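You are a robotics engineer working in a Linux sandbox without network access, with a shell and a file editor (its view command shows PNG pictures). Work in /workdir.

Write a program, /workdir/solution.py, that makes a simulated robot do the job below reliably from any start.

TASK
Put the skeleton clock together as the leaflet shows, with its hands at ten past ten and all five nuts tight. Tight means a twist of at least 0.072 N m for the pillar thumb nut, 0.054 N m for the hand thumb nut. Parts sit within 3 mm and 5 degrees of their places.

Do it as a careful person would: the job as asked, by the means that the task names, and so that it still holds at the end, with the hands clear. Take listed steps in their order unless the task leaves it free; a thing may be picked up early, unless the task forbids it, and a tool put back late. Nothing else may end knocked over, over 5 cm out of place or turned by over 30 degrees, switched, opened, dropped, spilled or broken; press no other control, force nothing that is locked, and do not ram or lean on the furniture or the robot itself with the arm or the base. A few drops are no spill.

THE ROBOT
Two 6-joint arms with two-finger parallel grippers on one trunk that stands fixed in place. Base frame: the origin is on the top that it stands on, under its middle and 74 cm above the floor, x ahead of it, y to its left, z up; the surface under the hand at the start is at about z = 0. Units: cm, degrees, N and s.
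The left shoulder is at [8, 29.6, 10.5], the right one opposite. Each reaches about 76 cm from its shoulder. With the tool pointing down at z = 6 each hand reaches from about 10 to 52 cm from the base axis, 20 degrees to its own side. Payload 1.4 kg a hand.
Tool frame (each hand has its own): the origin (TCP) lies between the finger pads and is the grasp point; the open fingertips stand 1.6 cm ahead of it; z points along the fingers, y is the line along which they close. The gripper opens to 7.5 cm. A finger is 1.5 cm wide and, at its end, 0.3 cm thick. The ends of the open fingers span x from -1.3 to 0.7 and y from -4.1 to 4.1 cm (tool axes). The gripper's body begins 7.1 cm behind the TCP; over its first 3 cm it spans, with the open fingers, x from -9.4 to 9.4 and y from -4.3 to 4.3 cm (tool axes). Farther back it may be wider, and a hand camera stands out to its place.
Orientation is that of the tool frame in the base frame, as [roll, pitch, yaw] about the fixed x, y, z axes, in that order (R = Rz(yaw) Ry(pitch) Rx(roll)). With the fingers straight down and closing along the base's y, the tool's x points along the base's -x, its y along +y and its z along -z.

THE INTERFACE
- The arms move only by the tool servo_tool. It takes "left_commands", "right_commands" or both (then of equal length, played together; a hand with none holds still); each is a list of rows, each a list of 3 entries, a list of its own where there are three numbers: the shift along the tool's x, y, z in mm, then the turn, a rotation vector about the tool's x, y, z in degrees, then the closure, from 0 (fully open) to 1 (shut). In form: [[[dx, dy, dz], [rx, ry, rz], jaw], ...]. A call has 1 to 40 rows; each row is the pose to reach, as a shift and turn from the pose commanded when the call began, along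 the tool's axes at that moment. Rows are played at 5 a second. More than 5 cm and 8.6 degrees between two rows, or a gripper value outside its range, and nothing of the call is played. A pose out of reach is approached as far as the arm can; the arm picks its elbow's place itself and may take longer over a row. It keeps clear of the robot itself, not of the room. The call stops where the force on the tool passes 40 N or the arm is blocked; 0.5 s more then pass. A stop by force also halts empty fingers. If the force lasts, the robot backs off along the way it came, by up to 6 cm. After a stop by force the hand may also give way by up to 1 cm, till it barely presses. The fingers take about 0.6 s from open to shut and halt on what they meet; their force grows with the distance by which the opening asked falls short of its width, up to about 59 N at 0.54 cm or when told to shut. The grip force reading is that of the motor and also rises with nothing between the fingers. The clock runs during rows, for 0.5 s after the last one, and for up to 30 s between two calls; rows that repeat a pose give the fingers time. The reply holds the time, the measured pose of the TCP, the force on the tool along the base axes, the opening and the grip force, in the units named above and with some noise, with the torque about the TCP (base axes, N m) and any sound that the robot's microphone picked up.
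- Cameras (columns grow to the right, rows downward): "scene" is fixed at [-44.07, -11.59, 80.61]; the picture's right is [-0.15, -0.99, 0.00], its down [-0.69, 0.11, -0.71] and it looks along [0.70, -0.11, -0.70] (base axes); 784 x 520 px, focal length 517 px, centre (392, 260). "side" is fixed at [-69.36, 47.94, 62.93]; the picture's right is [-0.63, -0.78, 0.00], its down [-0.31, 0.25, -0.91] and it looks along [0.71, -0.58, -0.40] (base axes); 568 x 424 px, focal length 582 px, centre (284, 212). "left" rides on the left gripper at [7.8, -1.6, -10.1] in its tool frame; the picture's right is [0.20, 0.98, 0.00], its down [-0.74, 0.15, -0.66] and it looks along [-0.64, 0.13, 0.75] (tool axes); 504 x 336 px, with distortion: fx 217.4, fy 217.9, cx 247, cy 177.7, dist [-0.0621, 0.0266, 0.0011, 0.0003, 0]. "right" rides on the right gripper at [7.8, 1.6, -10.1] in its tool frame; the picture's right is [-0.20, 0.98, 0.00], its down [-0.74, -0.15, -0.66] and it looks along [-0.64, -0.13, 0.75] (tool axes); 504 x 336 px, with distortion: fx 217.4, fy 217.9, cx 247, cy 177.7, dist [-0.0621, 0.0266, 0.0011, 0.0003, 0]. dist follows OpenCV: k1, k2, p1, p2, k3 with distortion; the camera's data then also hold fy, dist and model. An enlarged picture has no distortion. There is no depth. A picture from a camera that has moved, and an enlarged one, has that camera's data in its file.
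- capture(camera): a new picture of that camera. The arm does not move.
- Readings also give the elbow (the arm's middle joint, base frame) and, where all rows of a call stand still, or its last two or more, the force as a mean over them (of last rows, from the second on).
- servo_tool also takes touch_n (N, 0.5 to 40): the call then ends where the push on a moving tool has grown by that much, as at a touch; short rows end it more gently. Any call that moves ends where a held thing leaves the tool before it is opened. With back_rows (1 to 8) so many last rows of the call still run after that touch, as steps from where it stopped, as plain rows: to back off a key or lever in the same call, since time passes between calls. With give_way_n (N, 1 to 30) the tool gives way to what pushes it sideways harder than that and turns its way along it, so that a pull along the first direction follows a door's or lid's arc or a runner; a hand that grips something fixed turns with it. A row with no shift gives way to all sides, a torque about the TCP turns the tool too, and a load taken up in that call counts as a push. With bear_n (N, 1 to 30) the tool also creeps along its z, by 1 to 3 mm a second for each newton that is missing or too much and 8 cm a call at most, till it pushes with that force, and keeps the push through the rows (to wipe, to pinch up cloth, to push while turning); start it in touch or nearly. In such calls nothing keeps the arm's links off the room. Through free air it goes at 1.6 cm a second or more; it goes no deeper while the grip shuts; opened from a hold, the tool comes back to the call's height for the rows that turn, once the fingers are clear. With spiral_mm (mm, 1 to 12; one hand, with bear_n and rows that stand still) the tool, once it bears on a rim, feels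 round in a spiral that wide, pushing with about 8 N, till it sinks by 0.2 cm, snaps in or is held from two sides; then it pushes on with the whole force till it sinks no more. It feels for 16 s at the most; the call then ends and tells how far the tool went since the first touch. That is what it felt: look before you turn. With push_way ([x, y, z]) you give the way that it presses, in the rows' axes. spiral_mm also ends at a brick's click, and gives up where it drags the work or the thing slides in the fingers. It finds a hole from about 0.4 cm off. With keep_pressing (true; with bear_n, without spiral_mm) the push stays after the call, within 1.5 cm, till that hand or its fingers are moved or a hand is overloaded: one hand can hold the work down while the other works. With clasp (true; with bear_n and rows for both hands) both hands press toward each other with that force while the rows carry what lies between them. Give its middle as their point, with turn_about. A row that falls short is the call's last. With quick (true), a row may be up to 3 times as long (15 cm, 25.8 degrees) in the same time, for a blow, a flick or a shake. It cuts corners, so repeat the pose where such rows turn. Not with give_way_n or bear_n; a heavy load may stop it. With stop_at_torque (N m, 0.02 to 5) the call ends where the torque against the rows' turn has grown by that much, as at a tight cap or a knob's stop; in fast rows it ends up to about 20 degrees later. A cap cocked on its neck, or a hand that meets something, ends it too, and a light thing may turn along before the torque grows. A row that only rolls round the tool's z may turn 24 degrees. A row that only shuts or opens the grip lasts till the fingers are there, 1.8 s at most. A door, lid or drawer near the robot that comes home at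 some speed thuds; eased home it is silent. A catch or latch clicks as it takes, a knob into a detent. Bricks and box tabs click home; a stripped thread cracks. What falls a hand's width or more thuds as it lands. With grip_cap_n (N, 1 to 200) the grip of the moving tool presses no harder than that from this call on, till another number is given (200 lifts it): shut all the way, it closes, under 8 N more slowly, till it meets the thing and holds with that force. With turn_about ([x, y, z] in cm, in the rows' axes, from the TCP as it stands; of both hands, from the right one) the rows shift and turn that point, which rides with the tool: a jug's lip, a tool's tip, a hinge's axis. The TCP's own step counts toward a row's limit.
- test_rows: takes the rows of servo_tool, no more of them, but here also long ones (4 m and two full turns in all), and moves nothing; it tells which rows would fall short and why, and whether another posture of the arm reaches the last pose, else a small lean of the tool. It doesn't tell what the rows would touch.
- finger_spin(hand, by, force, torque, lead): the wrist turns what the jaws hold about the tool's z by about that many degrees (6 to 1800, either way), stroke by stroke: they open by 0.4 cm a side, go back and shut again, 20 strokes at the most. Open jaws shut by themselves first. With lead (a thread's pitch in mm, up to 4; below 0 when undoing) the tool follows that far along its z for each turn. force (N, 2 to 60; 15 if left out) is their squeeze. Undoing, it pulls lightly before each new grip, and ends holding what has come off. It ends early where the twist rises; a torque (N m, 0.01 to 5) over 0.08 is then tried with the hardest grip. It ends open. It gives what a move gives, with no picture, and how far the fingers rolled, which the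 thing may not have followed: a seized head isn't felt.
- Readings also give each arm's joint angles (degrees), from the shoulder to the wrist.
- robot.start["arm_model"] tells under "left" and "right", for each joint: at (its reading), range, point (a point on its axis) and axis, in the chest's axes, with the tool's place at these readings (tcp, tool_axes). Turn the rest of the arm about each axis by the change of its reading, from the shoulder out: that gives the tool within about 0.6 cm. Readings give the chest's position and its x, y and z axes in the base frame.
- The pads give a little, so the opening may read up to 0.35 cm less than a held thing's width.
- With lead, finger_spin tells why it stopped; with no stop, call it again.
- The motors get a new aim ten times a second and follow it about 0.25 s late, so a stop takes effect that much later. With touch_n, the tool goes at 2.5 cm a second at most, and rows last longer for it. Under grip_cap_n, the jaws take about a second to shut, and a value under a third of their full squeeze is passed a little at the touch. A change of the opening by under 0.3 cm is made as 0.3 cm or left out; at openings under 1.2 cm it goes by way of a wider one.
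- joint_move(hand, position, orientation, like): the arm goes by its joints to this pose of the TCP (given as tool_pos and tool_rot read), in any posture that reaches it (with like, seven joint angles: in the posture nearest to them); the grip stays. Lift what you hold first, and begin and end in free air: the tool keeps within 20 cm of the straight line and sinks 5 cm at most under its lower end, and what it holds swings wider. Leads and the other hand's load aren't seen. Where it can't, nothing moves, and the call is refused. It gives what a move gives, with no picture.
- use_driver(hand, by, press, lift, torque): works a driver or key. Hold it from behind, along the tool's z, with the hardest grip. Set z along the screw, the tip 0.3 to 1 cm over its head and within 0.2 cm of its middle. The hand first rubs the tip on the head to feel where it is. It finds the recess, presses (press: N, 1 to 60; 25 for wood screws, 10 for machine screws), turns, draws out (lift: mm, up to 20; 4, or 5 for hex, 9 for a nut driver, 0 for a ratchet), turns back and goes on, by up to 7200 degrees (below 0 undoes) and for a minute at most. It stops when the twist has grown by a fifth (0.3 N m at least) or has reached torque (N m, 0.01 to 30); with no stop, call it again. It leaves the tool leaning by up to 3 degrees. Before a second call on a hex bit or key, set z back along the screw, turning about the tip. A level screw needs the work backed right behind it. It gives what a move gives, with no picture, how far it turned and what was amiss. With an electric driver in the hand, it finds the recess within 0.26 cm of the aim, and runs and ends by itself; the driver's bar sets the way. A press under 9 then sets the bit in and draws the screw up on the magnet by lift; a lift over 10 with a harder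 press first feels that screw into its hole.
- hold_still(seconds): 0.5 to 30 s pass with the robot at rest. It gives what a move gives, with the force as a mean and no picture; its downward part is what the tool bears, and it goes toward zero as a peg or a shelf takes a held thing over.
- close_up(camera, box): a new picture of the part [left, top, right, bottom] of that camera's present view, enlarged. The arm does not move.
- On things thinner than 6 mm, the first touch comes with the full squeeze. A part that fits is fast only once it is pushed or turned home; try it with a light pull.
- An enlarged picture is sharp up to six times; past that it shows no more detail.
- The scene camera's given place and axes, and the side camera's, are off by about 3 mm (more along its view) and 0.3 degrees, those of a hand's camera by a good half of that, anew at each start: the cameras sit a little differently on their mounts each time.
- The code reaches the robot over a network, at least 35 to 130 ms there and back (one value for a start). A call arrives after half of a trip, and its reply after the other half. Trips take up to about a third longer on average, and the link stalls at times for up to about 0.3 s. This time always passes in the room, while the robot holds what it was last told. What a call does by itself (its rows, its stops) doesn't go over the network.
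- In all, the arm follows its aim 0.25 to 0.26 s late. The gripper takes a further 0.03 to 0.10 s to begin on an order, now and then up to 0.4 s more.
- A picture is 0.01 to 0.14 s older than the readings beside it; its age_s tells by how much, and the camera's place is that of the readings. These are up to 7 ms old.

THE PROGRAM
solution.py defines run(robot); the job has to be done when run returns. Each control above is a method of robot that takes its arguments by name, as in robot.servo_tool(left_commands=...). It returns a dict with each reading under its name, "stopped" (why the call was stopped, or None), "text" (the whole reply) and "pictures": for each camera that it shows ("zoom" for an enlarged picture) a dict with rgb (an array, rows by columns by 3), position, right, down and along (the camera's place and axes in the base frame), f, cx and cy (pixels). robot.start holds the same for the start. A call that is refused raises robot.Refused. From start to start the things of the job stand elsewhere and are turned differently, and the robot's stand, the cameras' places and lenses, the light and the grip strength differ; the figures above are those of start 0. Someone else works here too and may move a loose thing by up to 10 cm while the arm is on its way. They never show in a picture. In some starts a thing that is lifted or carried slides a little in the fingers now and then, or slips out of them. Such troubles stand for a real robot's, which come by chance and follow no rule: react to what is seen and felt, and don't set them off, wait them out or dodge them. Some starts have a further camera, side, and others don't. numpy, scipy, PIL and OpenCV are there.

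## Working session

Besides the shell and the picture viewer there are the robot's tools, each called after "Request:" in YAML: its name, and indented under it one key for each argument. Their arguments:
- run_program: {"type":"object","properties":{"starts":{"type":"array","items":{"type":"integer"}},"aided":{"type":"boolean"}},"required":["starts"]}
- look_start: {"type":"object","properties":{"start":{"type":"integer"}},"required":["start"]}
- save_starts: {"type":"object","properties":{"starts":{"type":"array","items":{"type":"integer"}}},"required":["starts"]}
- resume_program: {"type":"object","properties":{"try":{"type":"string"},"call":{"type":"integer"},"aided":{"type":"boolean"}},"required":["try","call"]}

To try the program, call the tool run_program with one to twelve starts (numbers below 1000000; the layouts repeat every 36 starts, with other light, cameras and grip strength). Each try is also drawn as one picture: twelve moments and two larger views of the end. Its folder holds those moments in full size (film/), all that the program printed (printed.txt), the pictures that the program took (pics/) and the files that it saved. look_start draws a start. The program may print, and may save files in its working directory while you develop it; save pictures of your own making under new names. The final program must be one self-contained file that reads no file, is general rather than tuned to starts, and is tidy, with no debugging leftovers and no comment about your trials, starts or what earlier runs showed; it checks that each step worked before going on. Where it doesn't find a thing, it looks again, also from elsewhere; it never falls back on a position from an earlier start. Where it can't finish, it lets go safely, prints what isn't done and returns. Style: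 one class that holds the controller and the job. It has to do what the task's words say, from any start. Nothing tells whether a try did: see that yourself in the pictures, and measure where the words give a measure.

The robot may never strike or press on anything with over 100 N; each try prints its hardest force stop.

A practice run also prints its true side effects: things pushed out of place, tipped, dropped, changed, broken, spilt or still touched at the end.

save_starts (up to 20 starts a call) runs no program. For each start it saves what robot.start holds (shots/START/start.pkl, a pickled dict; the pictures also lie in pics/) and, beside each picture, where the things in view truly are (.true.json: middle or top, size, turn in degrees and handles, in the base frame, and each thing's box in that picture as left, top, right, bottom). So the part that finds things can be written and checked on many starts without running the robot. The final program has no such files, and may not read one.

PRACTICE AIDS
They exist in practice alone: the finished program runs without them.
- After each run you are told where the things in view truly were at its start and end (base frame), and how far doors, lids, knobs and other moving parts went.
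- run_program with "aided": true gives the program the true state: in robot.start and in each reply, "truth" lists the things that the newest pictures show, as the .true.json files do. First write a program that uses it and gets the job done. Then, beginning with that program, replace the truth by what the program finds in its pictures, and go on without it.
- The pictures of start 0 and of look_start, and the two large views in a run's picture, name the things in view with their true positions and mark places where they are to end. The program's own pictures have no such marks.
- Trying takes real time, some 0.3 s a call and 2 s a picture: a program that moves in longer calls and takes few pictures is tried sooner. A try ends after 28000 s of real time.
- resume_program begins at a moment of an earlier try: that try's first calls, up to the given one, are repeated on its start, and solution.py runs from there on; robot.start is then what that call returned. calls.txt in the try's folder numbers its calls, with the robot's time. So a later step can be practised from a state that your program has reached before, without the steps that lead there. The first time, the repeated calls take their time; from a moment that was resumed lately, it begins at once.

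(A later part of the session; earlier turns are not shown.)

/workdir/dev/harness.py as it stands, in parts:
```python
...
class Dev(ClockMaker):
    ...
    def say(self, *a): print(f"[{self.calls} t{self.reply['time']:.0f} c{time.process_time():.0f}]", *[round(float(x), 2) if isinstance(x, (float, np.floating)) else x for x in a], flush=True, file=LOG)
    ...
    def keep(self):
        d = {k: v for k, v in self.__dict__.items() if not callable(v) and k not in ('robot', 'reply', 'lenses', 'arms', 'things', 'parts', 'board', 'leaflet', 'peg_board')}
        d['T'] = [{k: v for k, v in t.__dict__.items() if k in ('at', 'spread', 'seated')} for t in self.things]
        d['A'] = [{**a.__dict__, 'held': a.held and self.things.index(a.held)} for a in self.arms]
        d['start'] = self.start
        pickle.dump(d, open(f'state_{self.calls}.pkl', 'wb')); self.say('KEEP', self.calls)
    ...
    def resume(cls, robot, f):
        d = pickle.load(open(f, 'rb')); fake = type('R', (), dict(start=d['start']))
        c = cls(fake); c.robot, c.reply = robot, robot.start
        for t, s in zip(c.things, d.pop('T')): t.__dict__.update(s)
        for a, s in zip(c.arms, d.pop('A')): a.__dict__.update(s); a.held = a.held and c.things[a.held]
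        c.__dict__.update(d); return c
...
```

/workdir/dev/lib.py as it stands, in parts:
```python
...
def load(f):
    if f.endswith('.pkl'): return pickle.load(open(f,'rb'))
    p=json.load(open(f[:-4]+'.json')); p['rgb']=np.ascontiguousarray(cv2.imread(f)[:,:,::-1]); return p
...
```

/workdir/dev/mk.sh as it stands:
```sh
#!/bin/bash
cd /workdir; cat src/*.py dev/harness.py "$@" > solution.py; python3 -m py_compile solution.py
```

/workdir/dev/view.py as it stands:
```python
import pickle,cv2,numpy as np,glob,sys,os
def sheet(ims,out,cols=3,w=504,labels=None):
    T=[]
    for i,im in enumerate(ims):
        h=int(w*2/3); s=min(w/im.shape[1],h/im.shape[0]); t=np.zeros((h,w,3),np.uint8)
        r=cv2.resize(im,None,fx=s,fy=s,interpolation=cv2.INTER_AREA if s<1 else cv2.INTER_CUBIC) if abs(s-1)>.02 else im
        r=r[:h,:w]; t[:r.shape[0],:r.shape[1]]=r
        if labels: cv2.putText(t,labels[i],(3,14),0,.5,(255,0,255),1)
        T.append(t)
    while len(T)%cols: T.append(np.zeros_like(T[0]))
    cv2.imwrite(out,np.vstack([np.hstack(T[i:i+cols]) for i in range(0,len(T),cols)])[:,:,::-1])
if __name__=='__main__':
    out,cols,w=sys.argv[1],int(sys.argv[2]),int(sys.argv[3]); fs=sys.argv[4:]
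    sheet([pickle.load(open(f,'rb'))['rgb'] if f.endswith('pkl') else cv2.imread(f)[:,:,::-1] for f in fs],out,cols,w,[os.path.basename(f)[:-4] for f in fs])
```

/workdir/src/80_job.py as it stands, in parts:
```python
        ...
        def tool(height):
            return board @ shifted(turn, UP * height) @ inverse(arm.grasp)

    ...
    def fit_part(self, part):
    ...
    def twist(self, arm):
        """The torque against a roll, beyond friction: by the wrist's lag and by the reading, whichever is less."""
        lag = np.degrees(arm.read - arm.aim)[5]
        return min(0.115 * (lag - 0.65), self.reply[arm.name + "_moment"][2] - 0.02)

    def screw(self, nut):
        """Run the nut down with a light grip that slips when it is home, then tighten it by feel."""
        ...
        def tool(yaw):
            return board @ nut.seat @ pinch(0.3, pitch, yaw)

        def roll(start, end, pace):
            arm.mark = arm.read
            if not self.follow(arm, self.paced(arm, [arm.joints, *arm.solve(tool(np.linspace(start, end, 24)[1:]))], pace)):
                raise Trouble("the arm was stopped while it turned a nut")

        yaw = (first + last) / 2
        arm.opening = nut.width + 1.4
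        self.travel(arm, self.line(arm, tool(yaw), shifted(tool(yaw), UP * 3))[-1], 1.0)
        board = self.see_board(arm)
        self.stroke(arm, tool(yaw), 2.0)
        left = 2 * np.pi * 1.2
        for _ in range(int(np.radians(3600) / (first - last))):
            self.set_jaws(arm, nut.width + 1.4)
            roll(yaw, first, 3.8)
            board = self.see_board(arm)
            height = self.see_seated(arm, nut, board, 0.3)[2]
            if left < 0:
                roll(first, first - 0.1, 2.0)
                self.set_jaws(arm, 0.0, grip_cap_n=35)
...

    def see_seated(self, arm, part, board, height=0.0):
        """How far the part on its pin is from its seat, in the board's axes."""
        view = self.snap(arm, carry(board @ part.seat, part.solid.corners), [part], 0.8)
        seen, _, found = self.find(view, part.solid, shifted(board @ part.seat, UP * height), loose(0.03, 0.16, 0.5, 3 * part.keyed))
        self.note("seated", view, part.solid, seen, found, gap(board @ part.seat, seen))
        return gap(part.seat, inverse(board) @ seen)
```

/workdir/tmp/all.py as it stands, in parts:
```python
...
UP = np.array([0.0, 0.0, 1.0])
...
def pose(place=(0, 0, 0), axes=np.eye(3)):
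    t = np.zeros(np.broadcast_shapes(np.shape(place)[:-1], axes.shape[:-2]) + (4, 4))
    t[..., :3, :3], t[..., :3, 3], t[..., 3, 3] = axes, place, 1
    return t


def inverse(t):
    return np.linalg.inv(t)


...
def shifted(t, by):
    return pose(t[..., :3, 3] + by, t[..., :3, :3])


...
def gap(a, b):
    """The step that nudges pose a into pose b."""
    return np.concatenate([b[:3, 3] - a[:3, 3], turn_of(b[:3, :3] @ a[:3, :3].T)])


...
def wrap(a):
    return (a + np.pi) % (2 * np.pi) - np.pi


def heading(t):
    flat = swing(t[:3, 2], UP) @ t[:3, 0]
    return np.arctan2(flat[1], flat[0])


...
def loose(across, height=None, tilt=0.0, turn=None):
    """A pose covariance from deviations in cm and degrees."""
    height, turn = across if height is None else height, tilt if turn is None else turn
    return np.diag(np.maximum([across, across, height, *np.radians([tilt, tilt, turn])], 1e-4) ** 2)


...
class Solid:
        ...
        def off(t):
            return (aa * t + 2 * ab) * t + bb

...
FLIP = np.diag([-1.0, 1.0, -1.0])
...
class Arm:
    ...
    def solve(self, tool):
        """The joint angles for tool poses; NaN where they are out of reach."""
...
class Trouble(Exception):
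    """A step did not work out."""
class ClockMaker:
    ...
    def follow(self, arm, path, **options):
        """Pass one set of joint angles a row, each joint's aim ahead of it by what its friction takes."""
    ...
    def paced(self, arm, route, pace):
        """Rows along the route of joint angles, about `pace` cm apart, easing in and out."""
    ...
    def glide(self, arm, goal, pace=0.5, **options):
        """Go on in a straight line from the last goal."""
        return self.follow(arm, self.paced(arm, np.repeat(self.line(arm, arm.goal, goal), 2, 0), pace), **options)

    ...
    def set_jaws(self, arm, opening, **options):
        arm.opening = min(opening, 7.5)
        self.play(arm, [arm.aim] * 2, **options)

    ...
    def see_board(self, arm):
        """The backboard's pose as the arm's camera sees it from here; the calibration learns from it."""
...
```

View /workdir/tmp/a.png

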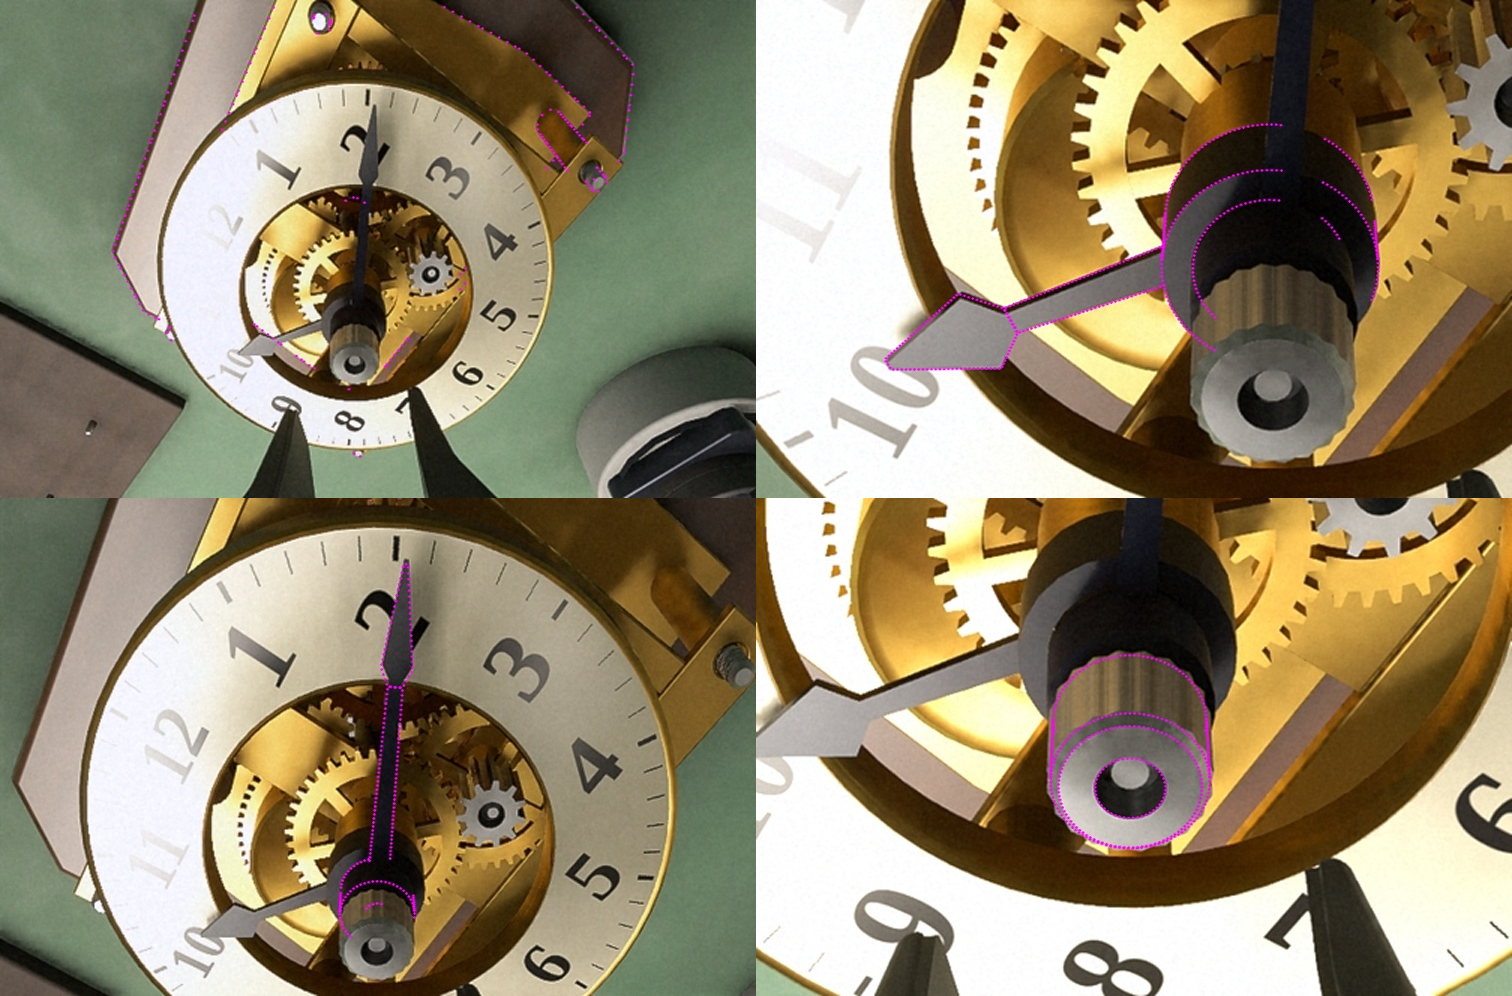

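```bash
cd /workdir; python3 - <<'E'
s=open('/workdir/src/80_job.py').read()
a=s.index('        left = 2 * np.pi * 1.2'); b=s.index('    def see_seated')
s=s[:a]+'''        grip, tight, heights = 20, 0, []
        for _ in range(int(np.radians(4000) / (first - last))):
            roll(yaw, first, 3.8)
            board = self.see_board(arm)
            heights.append(self.see_seated(arm, nut, board, heights[-1] if heights else 0.3)[2])
            self.set_jaws(arm, 0.0, grip_cap_n=grip)
            roll(first, last, 3.5)
            self.say("stroke", heights[-1], self.twist(arm), np.degrees(arm.read - arm.aim)[5], self.reply[arm.name + "_moment"], self.reply[arm.name + "_ft_force"], self.reply[arm.name + "_finger_force"])
            yaw, tight = last, (tight + 1) * (heights[-1] < 0.15 and self.twist(arm) > nut.twist)
            self.set_jaws(arm, nut.width + 1.4)
            if tight == 2 or len(heights) > self.most:
                self.glide(arm, shifted(arm.goal, UP * 3), 0.8)
                return
        raise Trouble(f"the {nut.name} does not get tight")

'''+s[b:]
open('/workdir/src/80_job.py','w').write(s)
E
cat > dev/p2.py <<'E'
@guard
def run(robot):
    c=Dev.resume(robot,'/workdir/runs/028_start4/state_598.pkl'); c.most=3
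    c.screw(c.parts[16]); c.screw(c.parts[16])
E
dev/mk.sh dev/p2.py
```

```text
(no output)
```

Request:
resume_program:
  try: "028_start4"
  call: 598
  aided: true

```text
start 4: the program ran to its end; ended at 954 s after 15 calls; force stops 0; side effects: sc hand nut is still touched; picture: runs/029_start4/film.png
truly, at the start (base frame, cm): clock backboard middle [22.0, 1.1, 6.3], turned -85.0 degrees; mainspring barrel middle [17.6, 23.5, 1.4], turned 2.0 degrees; large clock wheel middle [17.7, 34.1, 1.8], turned 136.0 degrees; copper clock wheel middle [22.8, 15.9, 2.9], turned -172.0 degrees; escape wheel middle [37.6, 7.9, 2.2], turned 157.0 degrees; clock anchor middle [31.4, 44.6, 2.2], turned -6.0 degrees; clock front plate middle [23.8, -19.0, 1.2], turned -105.0 degrees; cannon pinion middle [45.9, 30.6, 1.4], turned -44.0 degrees; minute wheel middle [48.1, 21.0, 0.7], turned -175.0 degrees; hour wheel middle [51.8, 36.9, 1.1], turned -134.0 degrees; clock dial middle [22.1, -37.6, 1.3], turned -99.0 degrees; hour hand middle [51.5, -23.2, 0.4], turned 25.0 degrees; minute hand middle [34.7, -39.8, 0.4], turned 111.0 degrees; pillar thumb nut middle [38.2, 1.0, 0.5], turned 172.0 degrees; pillar thumb nut middle [47.0, -1.6, 0.5], turned -151.0 degrees; pillar thumb nut middle [36.2, -29.4, 0.5], turned -34.0 degrees
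truly, at the end (base frame, cm): clock backboard middle [22.0, 1.1, 6.3], turned -85.0 degrees; mainspring barrel middle [20.9, 4.3, 4.0], turned -86.0 degrees; large clock wheel middle [22.0, 1.1, 4.4], turned 16.0 degrees; copper clock wheel middle [23.6, -1.5, 4.5], turned 149.0 degrees; escape wheel middle [25.4, 0.5, 4.8], turned 155.0 degrees; clock anchor middle [25.2, 2.6, 4.8], turned -84.0 degrees; clock front plate middle [22.0, 1.1, 8.3], turned -85.0 degrees; minute wheel middle [20.8, -1.0, 9.0], turned 101.0 degrees; hour wheel middle [22.0, 1.1, 9.8], turned 110.0 degrees; clock dial middle [21.9, 1.1, 8.7], turned -85.0 degrees; hour hand middle [22.7, 2.4, 10.5], turned -30.0 degrees; minute hand middle [23.3, -0.9, 11.2], turned -147.0 degrees; pillar thumb nut middle [38.2, 1.0, 0.5], turned 172.0 degrees; pillar thumb nut middle [47.0, -1.6, 0.5], turned -151.0 degrees; pillar thumb nut middle [36.2, -29.4, 0.5], turned -34.0 degrees; pillar thumb nut middle [46.9, -13.6, 0.5], turned -14.0 degrees
FAILED Trouble('the arm was stopped while it turned a nut') ['run:1330', 'screw:1253', 'roll:1240']
```

```bash
cd /workdir; grep -v "see board" runs/029_start4/log.txt | grep -v "see held" | cut -c1-170
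```

```text
[598 t919 c1] span right [  6. 245.  45.]
[604 t931 c1]   see seated 0.66 [ 0.05 -0.02 -0.02  0.57  0.31  0.  ]
[606 t940 c2] stroke -0.02 0.05 1.06 [-0.04, -0.03, 0.15] [1.0, 3.9, 0.5] 21.3
[610 t948 c2]   see seated 0.63 [ 0.04 -0.01 -0.03  0.59  0.35 -0.  ]
   !! 612 servo_tool stopped in row 15 (right hand): the held thing left the tool; the commanded pose is now the measured one | time: 953.6 right joints allow a turn abou
Traceback (most recent call last):
  File "solution.py", line 1275, in run
    try: f(robot); print('done')
         ~^^^^^^^
  File "solution.py", line 1330, in run
    c.screw(c.parts[16]); c.screw(c.parts[16])
    ~~~~~~~^^^^^^^^^^^^^
  File "solution.py", line 1253, in screw
    roll(first, last, 3.5)
    ~~~~^^^^^^^^^^^^^^^^^^
  File "solution.py", line 1240, in roll
    raise Trouble("the arm was stopped while it turned a nut")
<run_path>.Trouble: the arm was stopped while it turned a nut
```

```bash
cd /workdir; grep '!!' runs/029_start4/log.txt; python3 -c "
import cv2
im=cv2.imread('runs/029_start4/film.png'); cv2.imwrite('tmp/a.png',cv2.resize(im[600:,640:],None,fx=1.5,fy=1.5))"; ls runs/02[0-3]*/; grep -h "" runs/023_start4/log.txt | cut -c1-200 | tail -50
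```

```text
   !! 612 servo_tool stopped in row 15 (right hand): the held thing left the tool; the commanded pose is now the measured one | time: 953.6 right joints allow a turn about the tool's z of: [130.0, -110.0] stopped in row 15 (right hand): the held thing left the tool; the commanded pose is now the measured one
runs/020_start4/:
calls.txt
film
film.png
log.txt
o
pics
printed.txt
solution.py
state_241.pkl

runs/021_start4/:
calls.txt
film
film.png
log.txt
o
pics
printed.txt
solution.py
state_322.pkl

runs/022_start4/:
calls.txt
film
film.png
log.txt
o
pics
printed.txt
solution.py
state_294.pkl

runs/023_start4/:
calls.txt
film
film.png
log.txt
printed.txt
solution.py
state_207.pkl
Traceback (most recent call last):
  File "solution.py", line 1258, in run
    try: f(robot); print('done')
         ~^^^^^^^
  File "solution.py", line 1323, in run
    c.keep(); c.fit_part(p)
    ~~~~~~^^
  File "solution.py", line 1282, in keep
    pickle.dump(d, open(f'state_{self.calls}.pkl', 'wb')); self.say('KEEP', self.calls)
    ~~~~~~~~~~~^^^^^^^^^^^^^^^^^^^^^^^^^^^^^^^^^^^^^^^^^^
AttributeError: Can't get local object 'run.<locals>.let_go'
```

View /workdir/tmp/a.png

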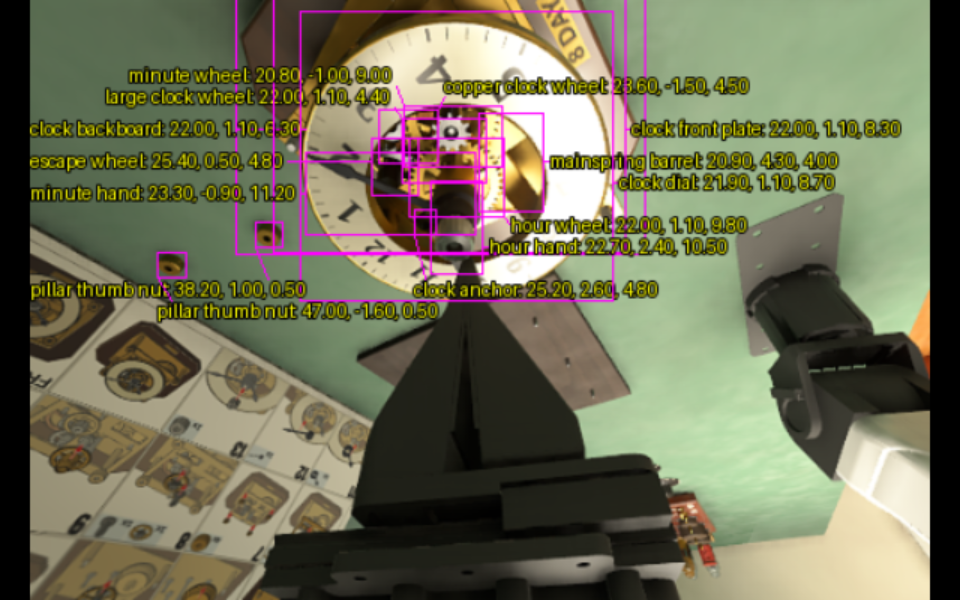

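```bash
cd /workdir; python3 - <<'E'
s=open('/workdir/src/80_job.py').read()
a=s.index('        grip, tight, heights = 20'); b=s.index('    def see_seated')
s=s[:a]+'''        tight, heights = 0, []
        for _ in range(int(np.radians(4000) / (first - last))):
            roll(yaw, first, 3.8)
            board = self.see_board(arm)
            heights.append(self.see_seated(arm, nut, board, heights[-1] if heights else 0.3)[2])
            self.set_jaws(arm, 0.0, grip_cap_n=30)
            end = max(last, first - 1.0) if tight else last
            free = roll(first, end, 1.0 if tight else 3.0, stop_at_torque=1.3 * nut.twist)
            yaw = first + wrap(heading(inverse(board @ nut.seat) @ arm.tool @ pose(axes=FLIP)) - (first + last) / 2) - (first - last) / 2
            self.say("stroke", heights[-1], free, np.degrees(first - yaw), np.degrees(arm.read - arm.aim)[5], self.reply[arm.name + "_moment"], self.reply[arm.name + "_ft_force"], arm.width, gap(tool(yaw), arm.tool)[:3] @ arm.tool[:3, :3])
            tight += not free
            self.set_jaws(arm, nut.width + 1.4)
            if tight == 4:
                self.glide(arm, shifted(tool(yaw), UP * 3), 0.8)
                return
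        raise Trouble(f"the {nut.name} does not get tight")

'''+s[b:]
s=s.replace('''        def roll(start, end, pace):
            arm.mark = arm.read
            if not self.follow(arm, self.paced(arm, [arm.joints, *arm.solve(tool(np.linspace(start, end, 24)[1:]))], pace)):
                raise Trouble("the arm was stopped while it turned a nut")
''','''        def roll(start, end, pace, **options):
            arm.mark = arm.read
            return self.follow(arm, self.paced(arm, [arm.joints, *arm.solve(tool(np.linspace(start, end, 24)[1:]))], pace), **options)
''')
open('/workdir/src/80_job.py','w').write(s)
E
cat > dev/p2.py <<'E'
@guard
def run(robot):
    c=Dev.resume(robot,'/workdir/runs/027_start4/state_457.pkl')
    n=c.parts[16]; n.at=pose((40.3,-35,0)); n.spread=loose(.7,.1,.5,0)
    sc=c.screw
    def screw(n): c.keep(); sc(n)
    c.screw=screw
    c.fit_part(n); c.keep()
E
dev/mk.sh dev/p2.py
```

```text
(no output)
```

Request:
resume_program:
  try: "027_start4"
  call: 457

```text
start 4: the program ran to its end; ended at 962 s after 112 calls; force stops 0; side effects: none; picture: runs/030_start4/film.png
truly, at the start (base frame, cm): clock backboard middle [22.0, 1.1, 6.3], turned -85.0 degrees; mainspring barrel middle [17.6, 23.5, 1.4], turned 2.0 degrees; large clock wheel middle [17.7, 34.1, 1.8], turned 136.0 degrees; copper clock wheel middle [22.8, 15.9, 2.9], turned -172.0 degrees; escape wheel middle [37.6, 7.9, 2.2], turned 157.0 degrees; clock anchor middle [31.4, 44.6, 2.2], turned -6.0 degrees; clock front plate middle [23.8, -19.0, 1.2], turned -105.0 degrees; cannon pinion middle [45.9, 30.6, 1.4], turned -44.0 degrees; minute wheel middle [48.1, 21.0, 0.7], turned -175.0 degrees; hour wheel middle [51.8, 36.9, 1.1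], turned -134.0 degrees; clock dial middle [22.1, -37.6, 1.3], turned -99.0 degrees; hour hand middle [51.5, -23.2, 0.4], turned 25.0 degrees; minute hand middle [34.7, -39.8, 0.4], turned 111.0 degrees; pillar thumb nut middle [38.2, 1.0, 0.5], turned 172.0 degrees; pillar thumb nut middle [47.0, -1.6, 0.5], turned -151.0 degrees; pillar thumb nut middle [36.2, -29.4, 0.5], turned -34.0 degrees
truly, at the end (base frame, cm): clock backboard middle [22.0, 1.1, 6.3], turned -85.0 degrees; mainspring barrel middle [20.9, 4.3, 4.0], turned -86.0 degrees; large clock wheel middle [22.0, 1.1, 4.4], turned 16.0 degrees; copper clock wheel middle [23.6, -1.5, 4.5], turned 149.0 degrees; escape wheel middle [25.4, 0.5, 4.8], turned 155.0 degrees; clock anchor middle [25.2, 2.6, 4.8], turned -84.0 degrees; clock front plate middle [22.0, 1.1, 8.3], turned -85.0 degrees; minute wheel middle [20.8, -1.0, 9.0], turned 101.0 degrees; hour wheel middle [22.0, 1.1, 9.8], turned 110.0 degrees; clock dial middle [21.9, 1.1, 8.7], turned -85.0 degrees; hour hand middle [22.8, 2.4, 10.5], turned -31.0 degrees; minute hand middle [23.3, -0.9, 11.2], turned -147.0 degrees; pillar thumb nut middle [38.2, 1.0, 0.5], turned 172.0 degrees; pillar thumb nut middle [47.0, -1.6, 0.5], turned -151.0 degrees; pillar thumb nut middle [36.2, -29.4, 0.5], turned -34.0 degrees; pillar thumb nut middle [46.9, -13.6, 0.5], turned -14.0 degrees
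done
```

```bash
cd /workdir; grep -v "see " runs/030_start4/log.txt | cut -c1-250
```

```text
[457 t643 c1] plan hand nut right True [23.29  0.79 11.77] 16.0 [ -8.18  15.05  21.68 -52.62  -1.87  -6.55] [ 60.6   12.22  -2.16 -25.95   1.03   3.39]
[461 t652 c1] pick miss [ 0.22  0.26 -0.83]
[463 t655 c1] pick miss [-0.    0.06  0.04]
[464 t658 c1] width 1.13 33.5
[469 t665 c1] off [-0.07  0.19  3.94  0.29  0.73  0.11] [-0.5, -3.1, -2.5]
[472 t668 c1] off [ 0.02  0.05  1.44  0.1   0.08 -0.1 ] [1.9, 2.2, 1.3]
[475 t670 c2] off [ 0.1  -0.03  0.61 -0.24 -0.26  0.15] [1.2, 3.4, 1.4]
[477 t674 c2] KEEP 477
[477 t674 c2] span right [  6. 250.  45.]
[485 t698 c2] stroke 0.5 True 205.24 0.55 [0.02, -0.03, 0.05] [1.0, 3.2, 1.2] 1.13 [-0.23 -0.06 -0.03]
[491 t721 c3] stroke 0.45 True 204.87 0.91 [-0.05, -0.06, 0.05] [1.6, 2.0, 1.1] 1.19 [-0.37 -0.1  -0.08]
[497 t743 c3] stroke 0.38 True 205.39 0.46 [-0.1, 0.02, 0.05] [1.3, 2.6, 1.0] 1.13 [-0.43 -0.05 -0.12]
[503 t766 c3] stroke 0.35 True 205.24 0.54 [-0.05, 0.02, 0.0] [0.9, 2.0, 0.0] 1.19 [-0.37 -0.06 -0.08]
[509 t789 c4] stroke 0.3 True 205.16 0.66 [-0.05, 0.02, 0.04] [1.8, 3.4, 1.7] 1.13 [-0.4  -0.05 -0.08]
[515 t813 c4] stroke 0.26 True 204.89 0.91 [0.03, -0.05, 0.02] [1.0, 2.3, 0.6] 1.19 [-0.38 -0.08 -0.03]
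[521 t836 c4] stroke 0.2 True 205.11 0.79 [0.01, 0.03, 0.04] [1.3, 2.8, -0.4] 1.13 [-0.38 -0.08  0.03]
[527 t860 c5] stroke 0.14 True 205.19 0.65 [0.0, -0.03, 0.01] [1.2, 3.1, 0.5] 1.19 [-0.38 -0.06 -0.06]
[533 t882 c5] stroke 0.12 True 204.89 0.8 [-0.04, 0.04, 0.04] [1.6, 1.7, -0.2] 1.13 [-0.29 -0.06 -0.09]
[539 t905 c5] stroke 0.06 True 205.01 0.72 [-0.06, 0.0, 0.05] [1.7, 3.0, 0.6] 1.19 [-0.33 -0.05  0.03]
   !! 545 servo_tool stopped in row 25 (right hand): the torque grew by the amount asked; the commanded pose is now the measured one | time: 925.1 right joints allow a turn about the tool's z of: [90.0, -150.0] stopped in row 25 (right hand): the tor
[546 t926 c6] stroke 0.02 False 137.93 -0.11 [-0.06, 0.01, 0.0] [-0.7, -0.1, -0.3] 1.13 [-0.19 -0.15 -0.08]
   !! 552 servo_tool stopped in row 5 (right hand): the torque grew by the amount asked; the commanded pose is now the measured one | time: 936.0 right joints allow a turn about the tool's z of: [220.0, -20.0] stopped in row 5 (right hand): the torqu
[553 t937 c6] stroke -0.03 False 5.53 -0.07 [0.08, -0.04, 0.04] [0.2, -0.1, -1.1] 1.13 [ 0.02  0.01 -0.09]
   !! 559 servo_tool stopped in row 9 (right hand): the torque grew by the amount asked; the commanded pose is now the measured one | time: 944.5 right joints allow a turn about the tool's z of: [220.0, -20.0] stopped in row 9 (right hand): the torqu
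[560 t945 c6] stroke 0.0 False 10.77 -0.02 [0.01, -0.01, 0.01] [0.0, 0.7, 0.1] 1.13 [-0.06  0.03 -0.12]
   !! 566 servo_tool stopped in row 7 (right hand): the torque grew by the amount asked; the commanded pose is now the measured one | time: 952.8 right joints allow a turn about the tool's z of: [220.0, -20.0] stopped in row 7 (right hand): the torqu
[567 t954 c7] stroke 0.15 False 9.16 -0.04 [0.0, 0.0, 0.02] [0.7, 0.0, -0.5] 1.13 [-0.24  0.05 -0.22]
[569 t962 c7] KEEP 569
```

```bash
cd /workdir
python3 dev/view.py tmp/a.png 3 600 $(for s in 3 9 14 25 1 10 15 32 22; do echo shots/$s/pics/000_scene.png; done); ls shots/3/pics; sed -n 1,60p tmp/m7.py; python3 - <<'E'
import pickle,numpy as np
np.set_printoptions(precision=1,suppress=True,linewidth=200)
for s in range(36):
    st=pickle.load(open(f'/workdir/shots/{s}/start.pkl','rb'))
    print(s,'side' in st['pictures'],np.array(st['pictures']['scene']['position']),np.array(st['left_joint angles'])[[0,1,3]],np.array(st['right_joint angles'])[[0,1,3]],np.array(st['left_tool_pos']),np.array(st['right_tool_pos'])) if s%4==1 else 0
E
```

```text
000_left.json
000_left.png
000_left.true.json
000_right.json
000_right.png
000_right.true.json
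000_scene.json
000_scene.png
000_scene.true.json
000_side.json
000_side.png
000_side.true.json
exec(open('/workdir/dev/lib.py').read())
def leaf(p):
    g=type('P',(),p)
    F=[(-g.w,g.y0,g.z0),(g.w,g.y0,g.z0),(g.w,g.y1,g.z1),(-g.w,g.y1,g.z1)]
    return Solid([],[block(F+[np.add(f,[0,.3,-.1]) for f in F],'paper',[(F[i],F[(i+1)%4],1) for i in range(4)])])
P=dict(w=21,y0=-9.65,z0=.2,y1=4,z1=26.5)
S=leaf(P)
def paper(v):
    t=v.tones(1.5); g=np.median(t.reshape(-1,3)[t.reshape(-1,3)[:,1]<np.percentile(t[...,1],40)],0)
    return ((t[...,1]>g[1]+.17)&(t[...,1]<g[1]+.55)).astype(np.float32)
inn=np.array([(x,-9.65+13.65*s,26.5*s) for x in np.linspace(-19.5,19.5,9) for s in np.linspace(.05,.95,6)])
out=np.array([(x,-9.65+13.65*s,26.5*s) for x in np.linspace(-19.5,19.5,9) for s in (-.1,1.1)]+[(x,-9.65+13.65*s,26.5*s) for x in (-23.5,23.5) for s in np.linspace(.05,.95,6)])
R={}
for s in range(36):
    vs=[View(load(f'shots/{s}/pics/000_{c}.png')) for c in ('scene','side')]
    B=np.array(json.load(open(f'shots/{s}/pics/000_scene.true.json'))['things'][0]['centre'][:2])
    ms=[cv2.GaussianBlur(paper(v),(0,0),3) for v in vs]; c=[]
    for yaw in np.radians(np.arange(-150,-30,4)):
        g=np.array([(x,y,0) for x in np.arange(-14,15,2.) for y in np.arange(22,44,2.)])@rz(yaw).T+[*B,0]; sc=0
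        for v,m in zip(vs,ms):
            f=lambda p:cv2.remap(m,v.project(g[:,None]+p@rz(yaw).T).astype(np.float32),None,1,borderValue=.5).mean(1)
            sc=sc+f(inn)-f(out)
        c.append((sc.max(),pose(g[sc.argmax()],rz(yaw))))
    c.sort(key=lambda a:-a[0])
    r=max((fit(vs,S,g,loose(3,.1,.1,5),reach=3) for _,g in c[:5]),key=lambda r:r[2]); R[s]=r[0]
    print(s,round(c[0][0],2),round(r[2],2),r[0][:2,3],np.degrees(heading(r[0])).round(1),'board',carry(inverse(r[0]),[*B,0])[:2],end=' | ' if s%2==0 else '\n')
pickle.dump(R,open('tmp/leaf.pkl','wb'))
def rect(v,T):
    X,Y=np.meshgrid(np.arange(-90,80,1/3.),np.arange(30,-80,-1/3.)); im=cv2.remap(v.rgb,v.project(carry(T,np.stack([X,Y,X*0],-1))).astype(np.float32),None,1).copy()
    for x in range(-90,80,10):
        for y in range(-80,31,10): cv2.circle(im,((x+90)*3,(30-y)*3),1,(255,0,255) if x and y else (0,0,255),-1)
    return im
sheet([rect(View(load(f'shots/{s}/pics/000_scene.png')),R[s]) for s in (0,1,9,10,17,24,27,32,35)],'tmp/a.png',3,640)
1 True [  7.5  21.4 116. ] [ 0.6 25.2 76.2] [ 0.4 25.8 73.8] [39.7 29.4 11.4] [ 39.8 -29.5  12.2]
5 True [  7.5   3.5 109.4] [ 0.4 25.3 75.7] [ 0.5 25.9 73.5] [39.8 29.5 11.6] [ 39.8 -29.4  12.2]
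9 True [ 52.8  98.9 126. ] [ 0.5 25.2 76.4] [ 0.5 26.  73.5] [39.8 29.5 11.4] [ 39.8 -29.4  12.2]
13 True [-16.3  55.3  68.7] [ 0.6 25.2 76.2] [ 0.4 25.9 73.6] [39.8 29.4 11.4] [ 39.8 -29.5  12.2]
17 True [-20.1 -27.4 102.1] [ 0.5 25.2 75.5] [ 0.5 25.5 73.5] [39.7 29.4 11.8] [ 39.8 -29.5  12.4]
21 True [-29.2  71.   66.2] [ 0.5 25.1 76.4] [ 0.5 25.9 73.5] [39.7 29.5 11.4] [ 39.8 -29.4  12.2]
25 True [-81.   92.3 106.1] [ 0.5 25.2 76.3] [ 0.5 25.9 73.5] [39.8 29.4 11.4] [ 39.8 -29.5  12.2]
29 True [-2.6 89.5 46.5] [ 0.5 25.2 76.2] [ 0.5 26.  73.5] [39.7 29.4 11.5] [ 39.8 -29.5  12.2]
33 True [-12.  -45.1  92.9] [ 0.5 25.2 74.6] [ 0.4 25.8 73.6] [39.9 29.4 12.2] [ 39.8 -29.5  12.2]
```

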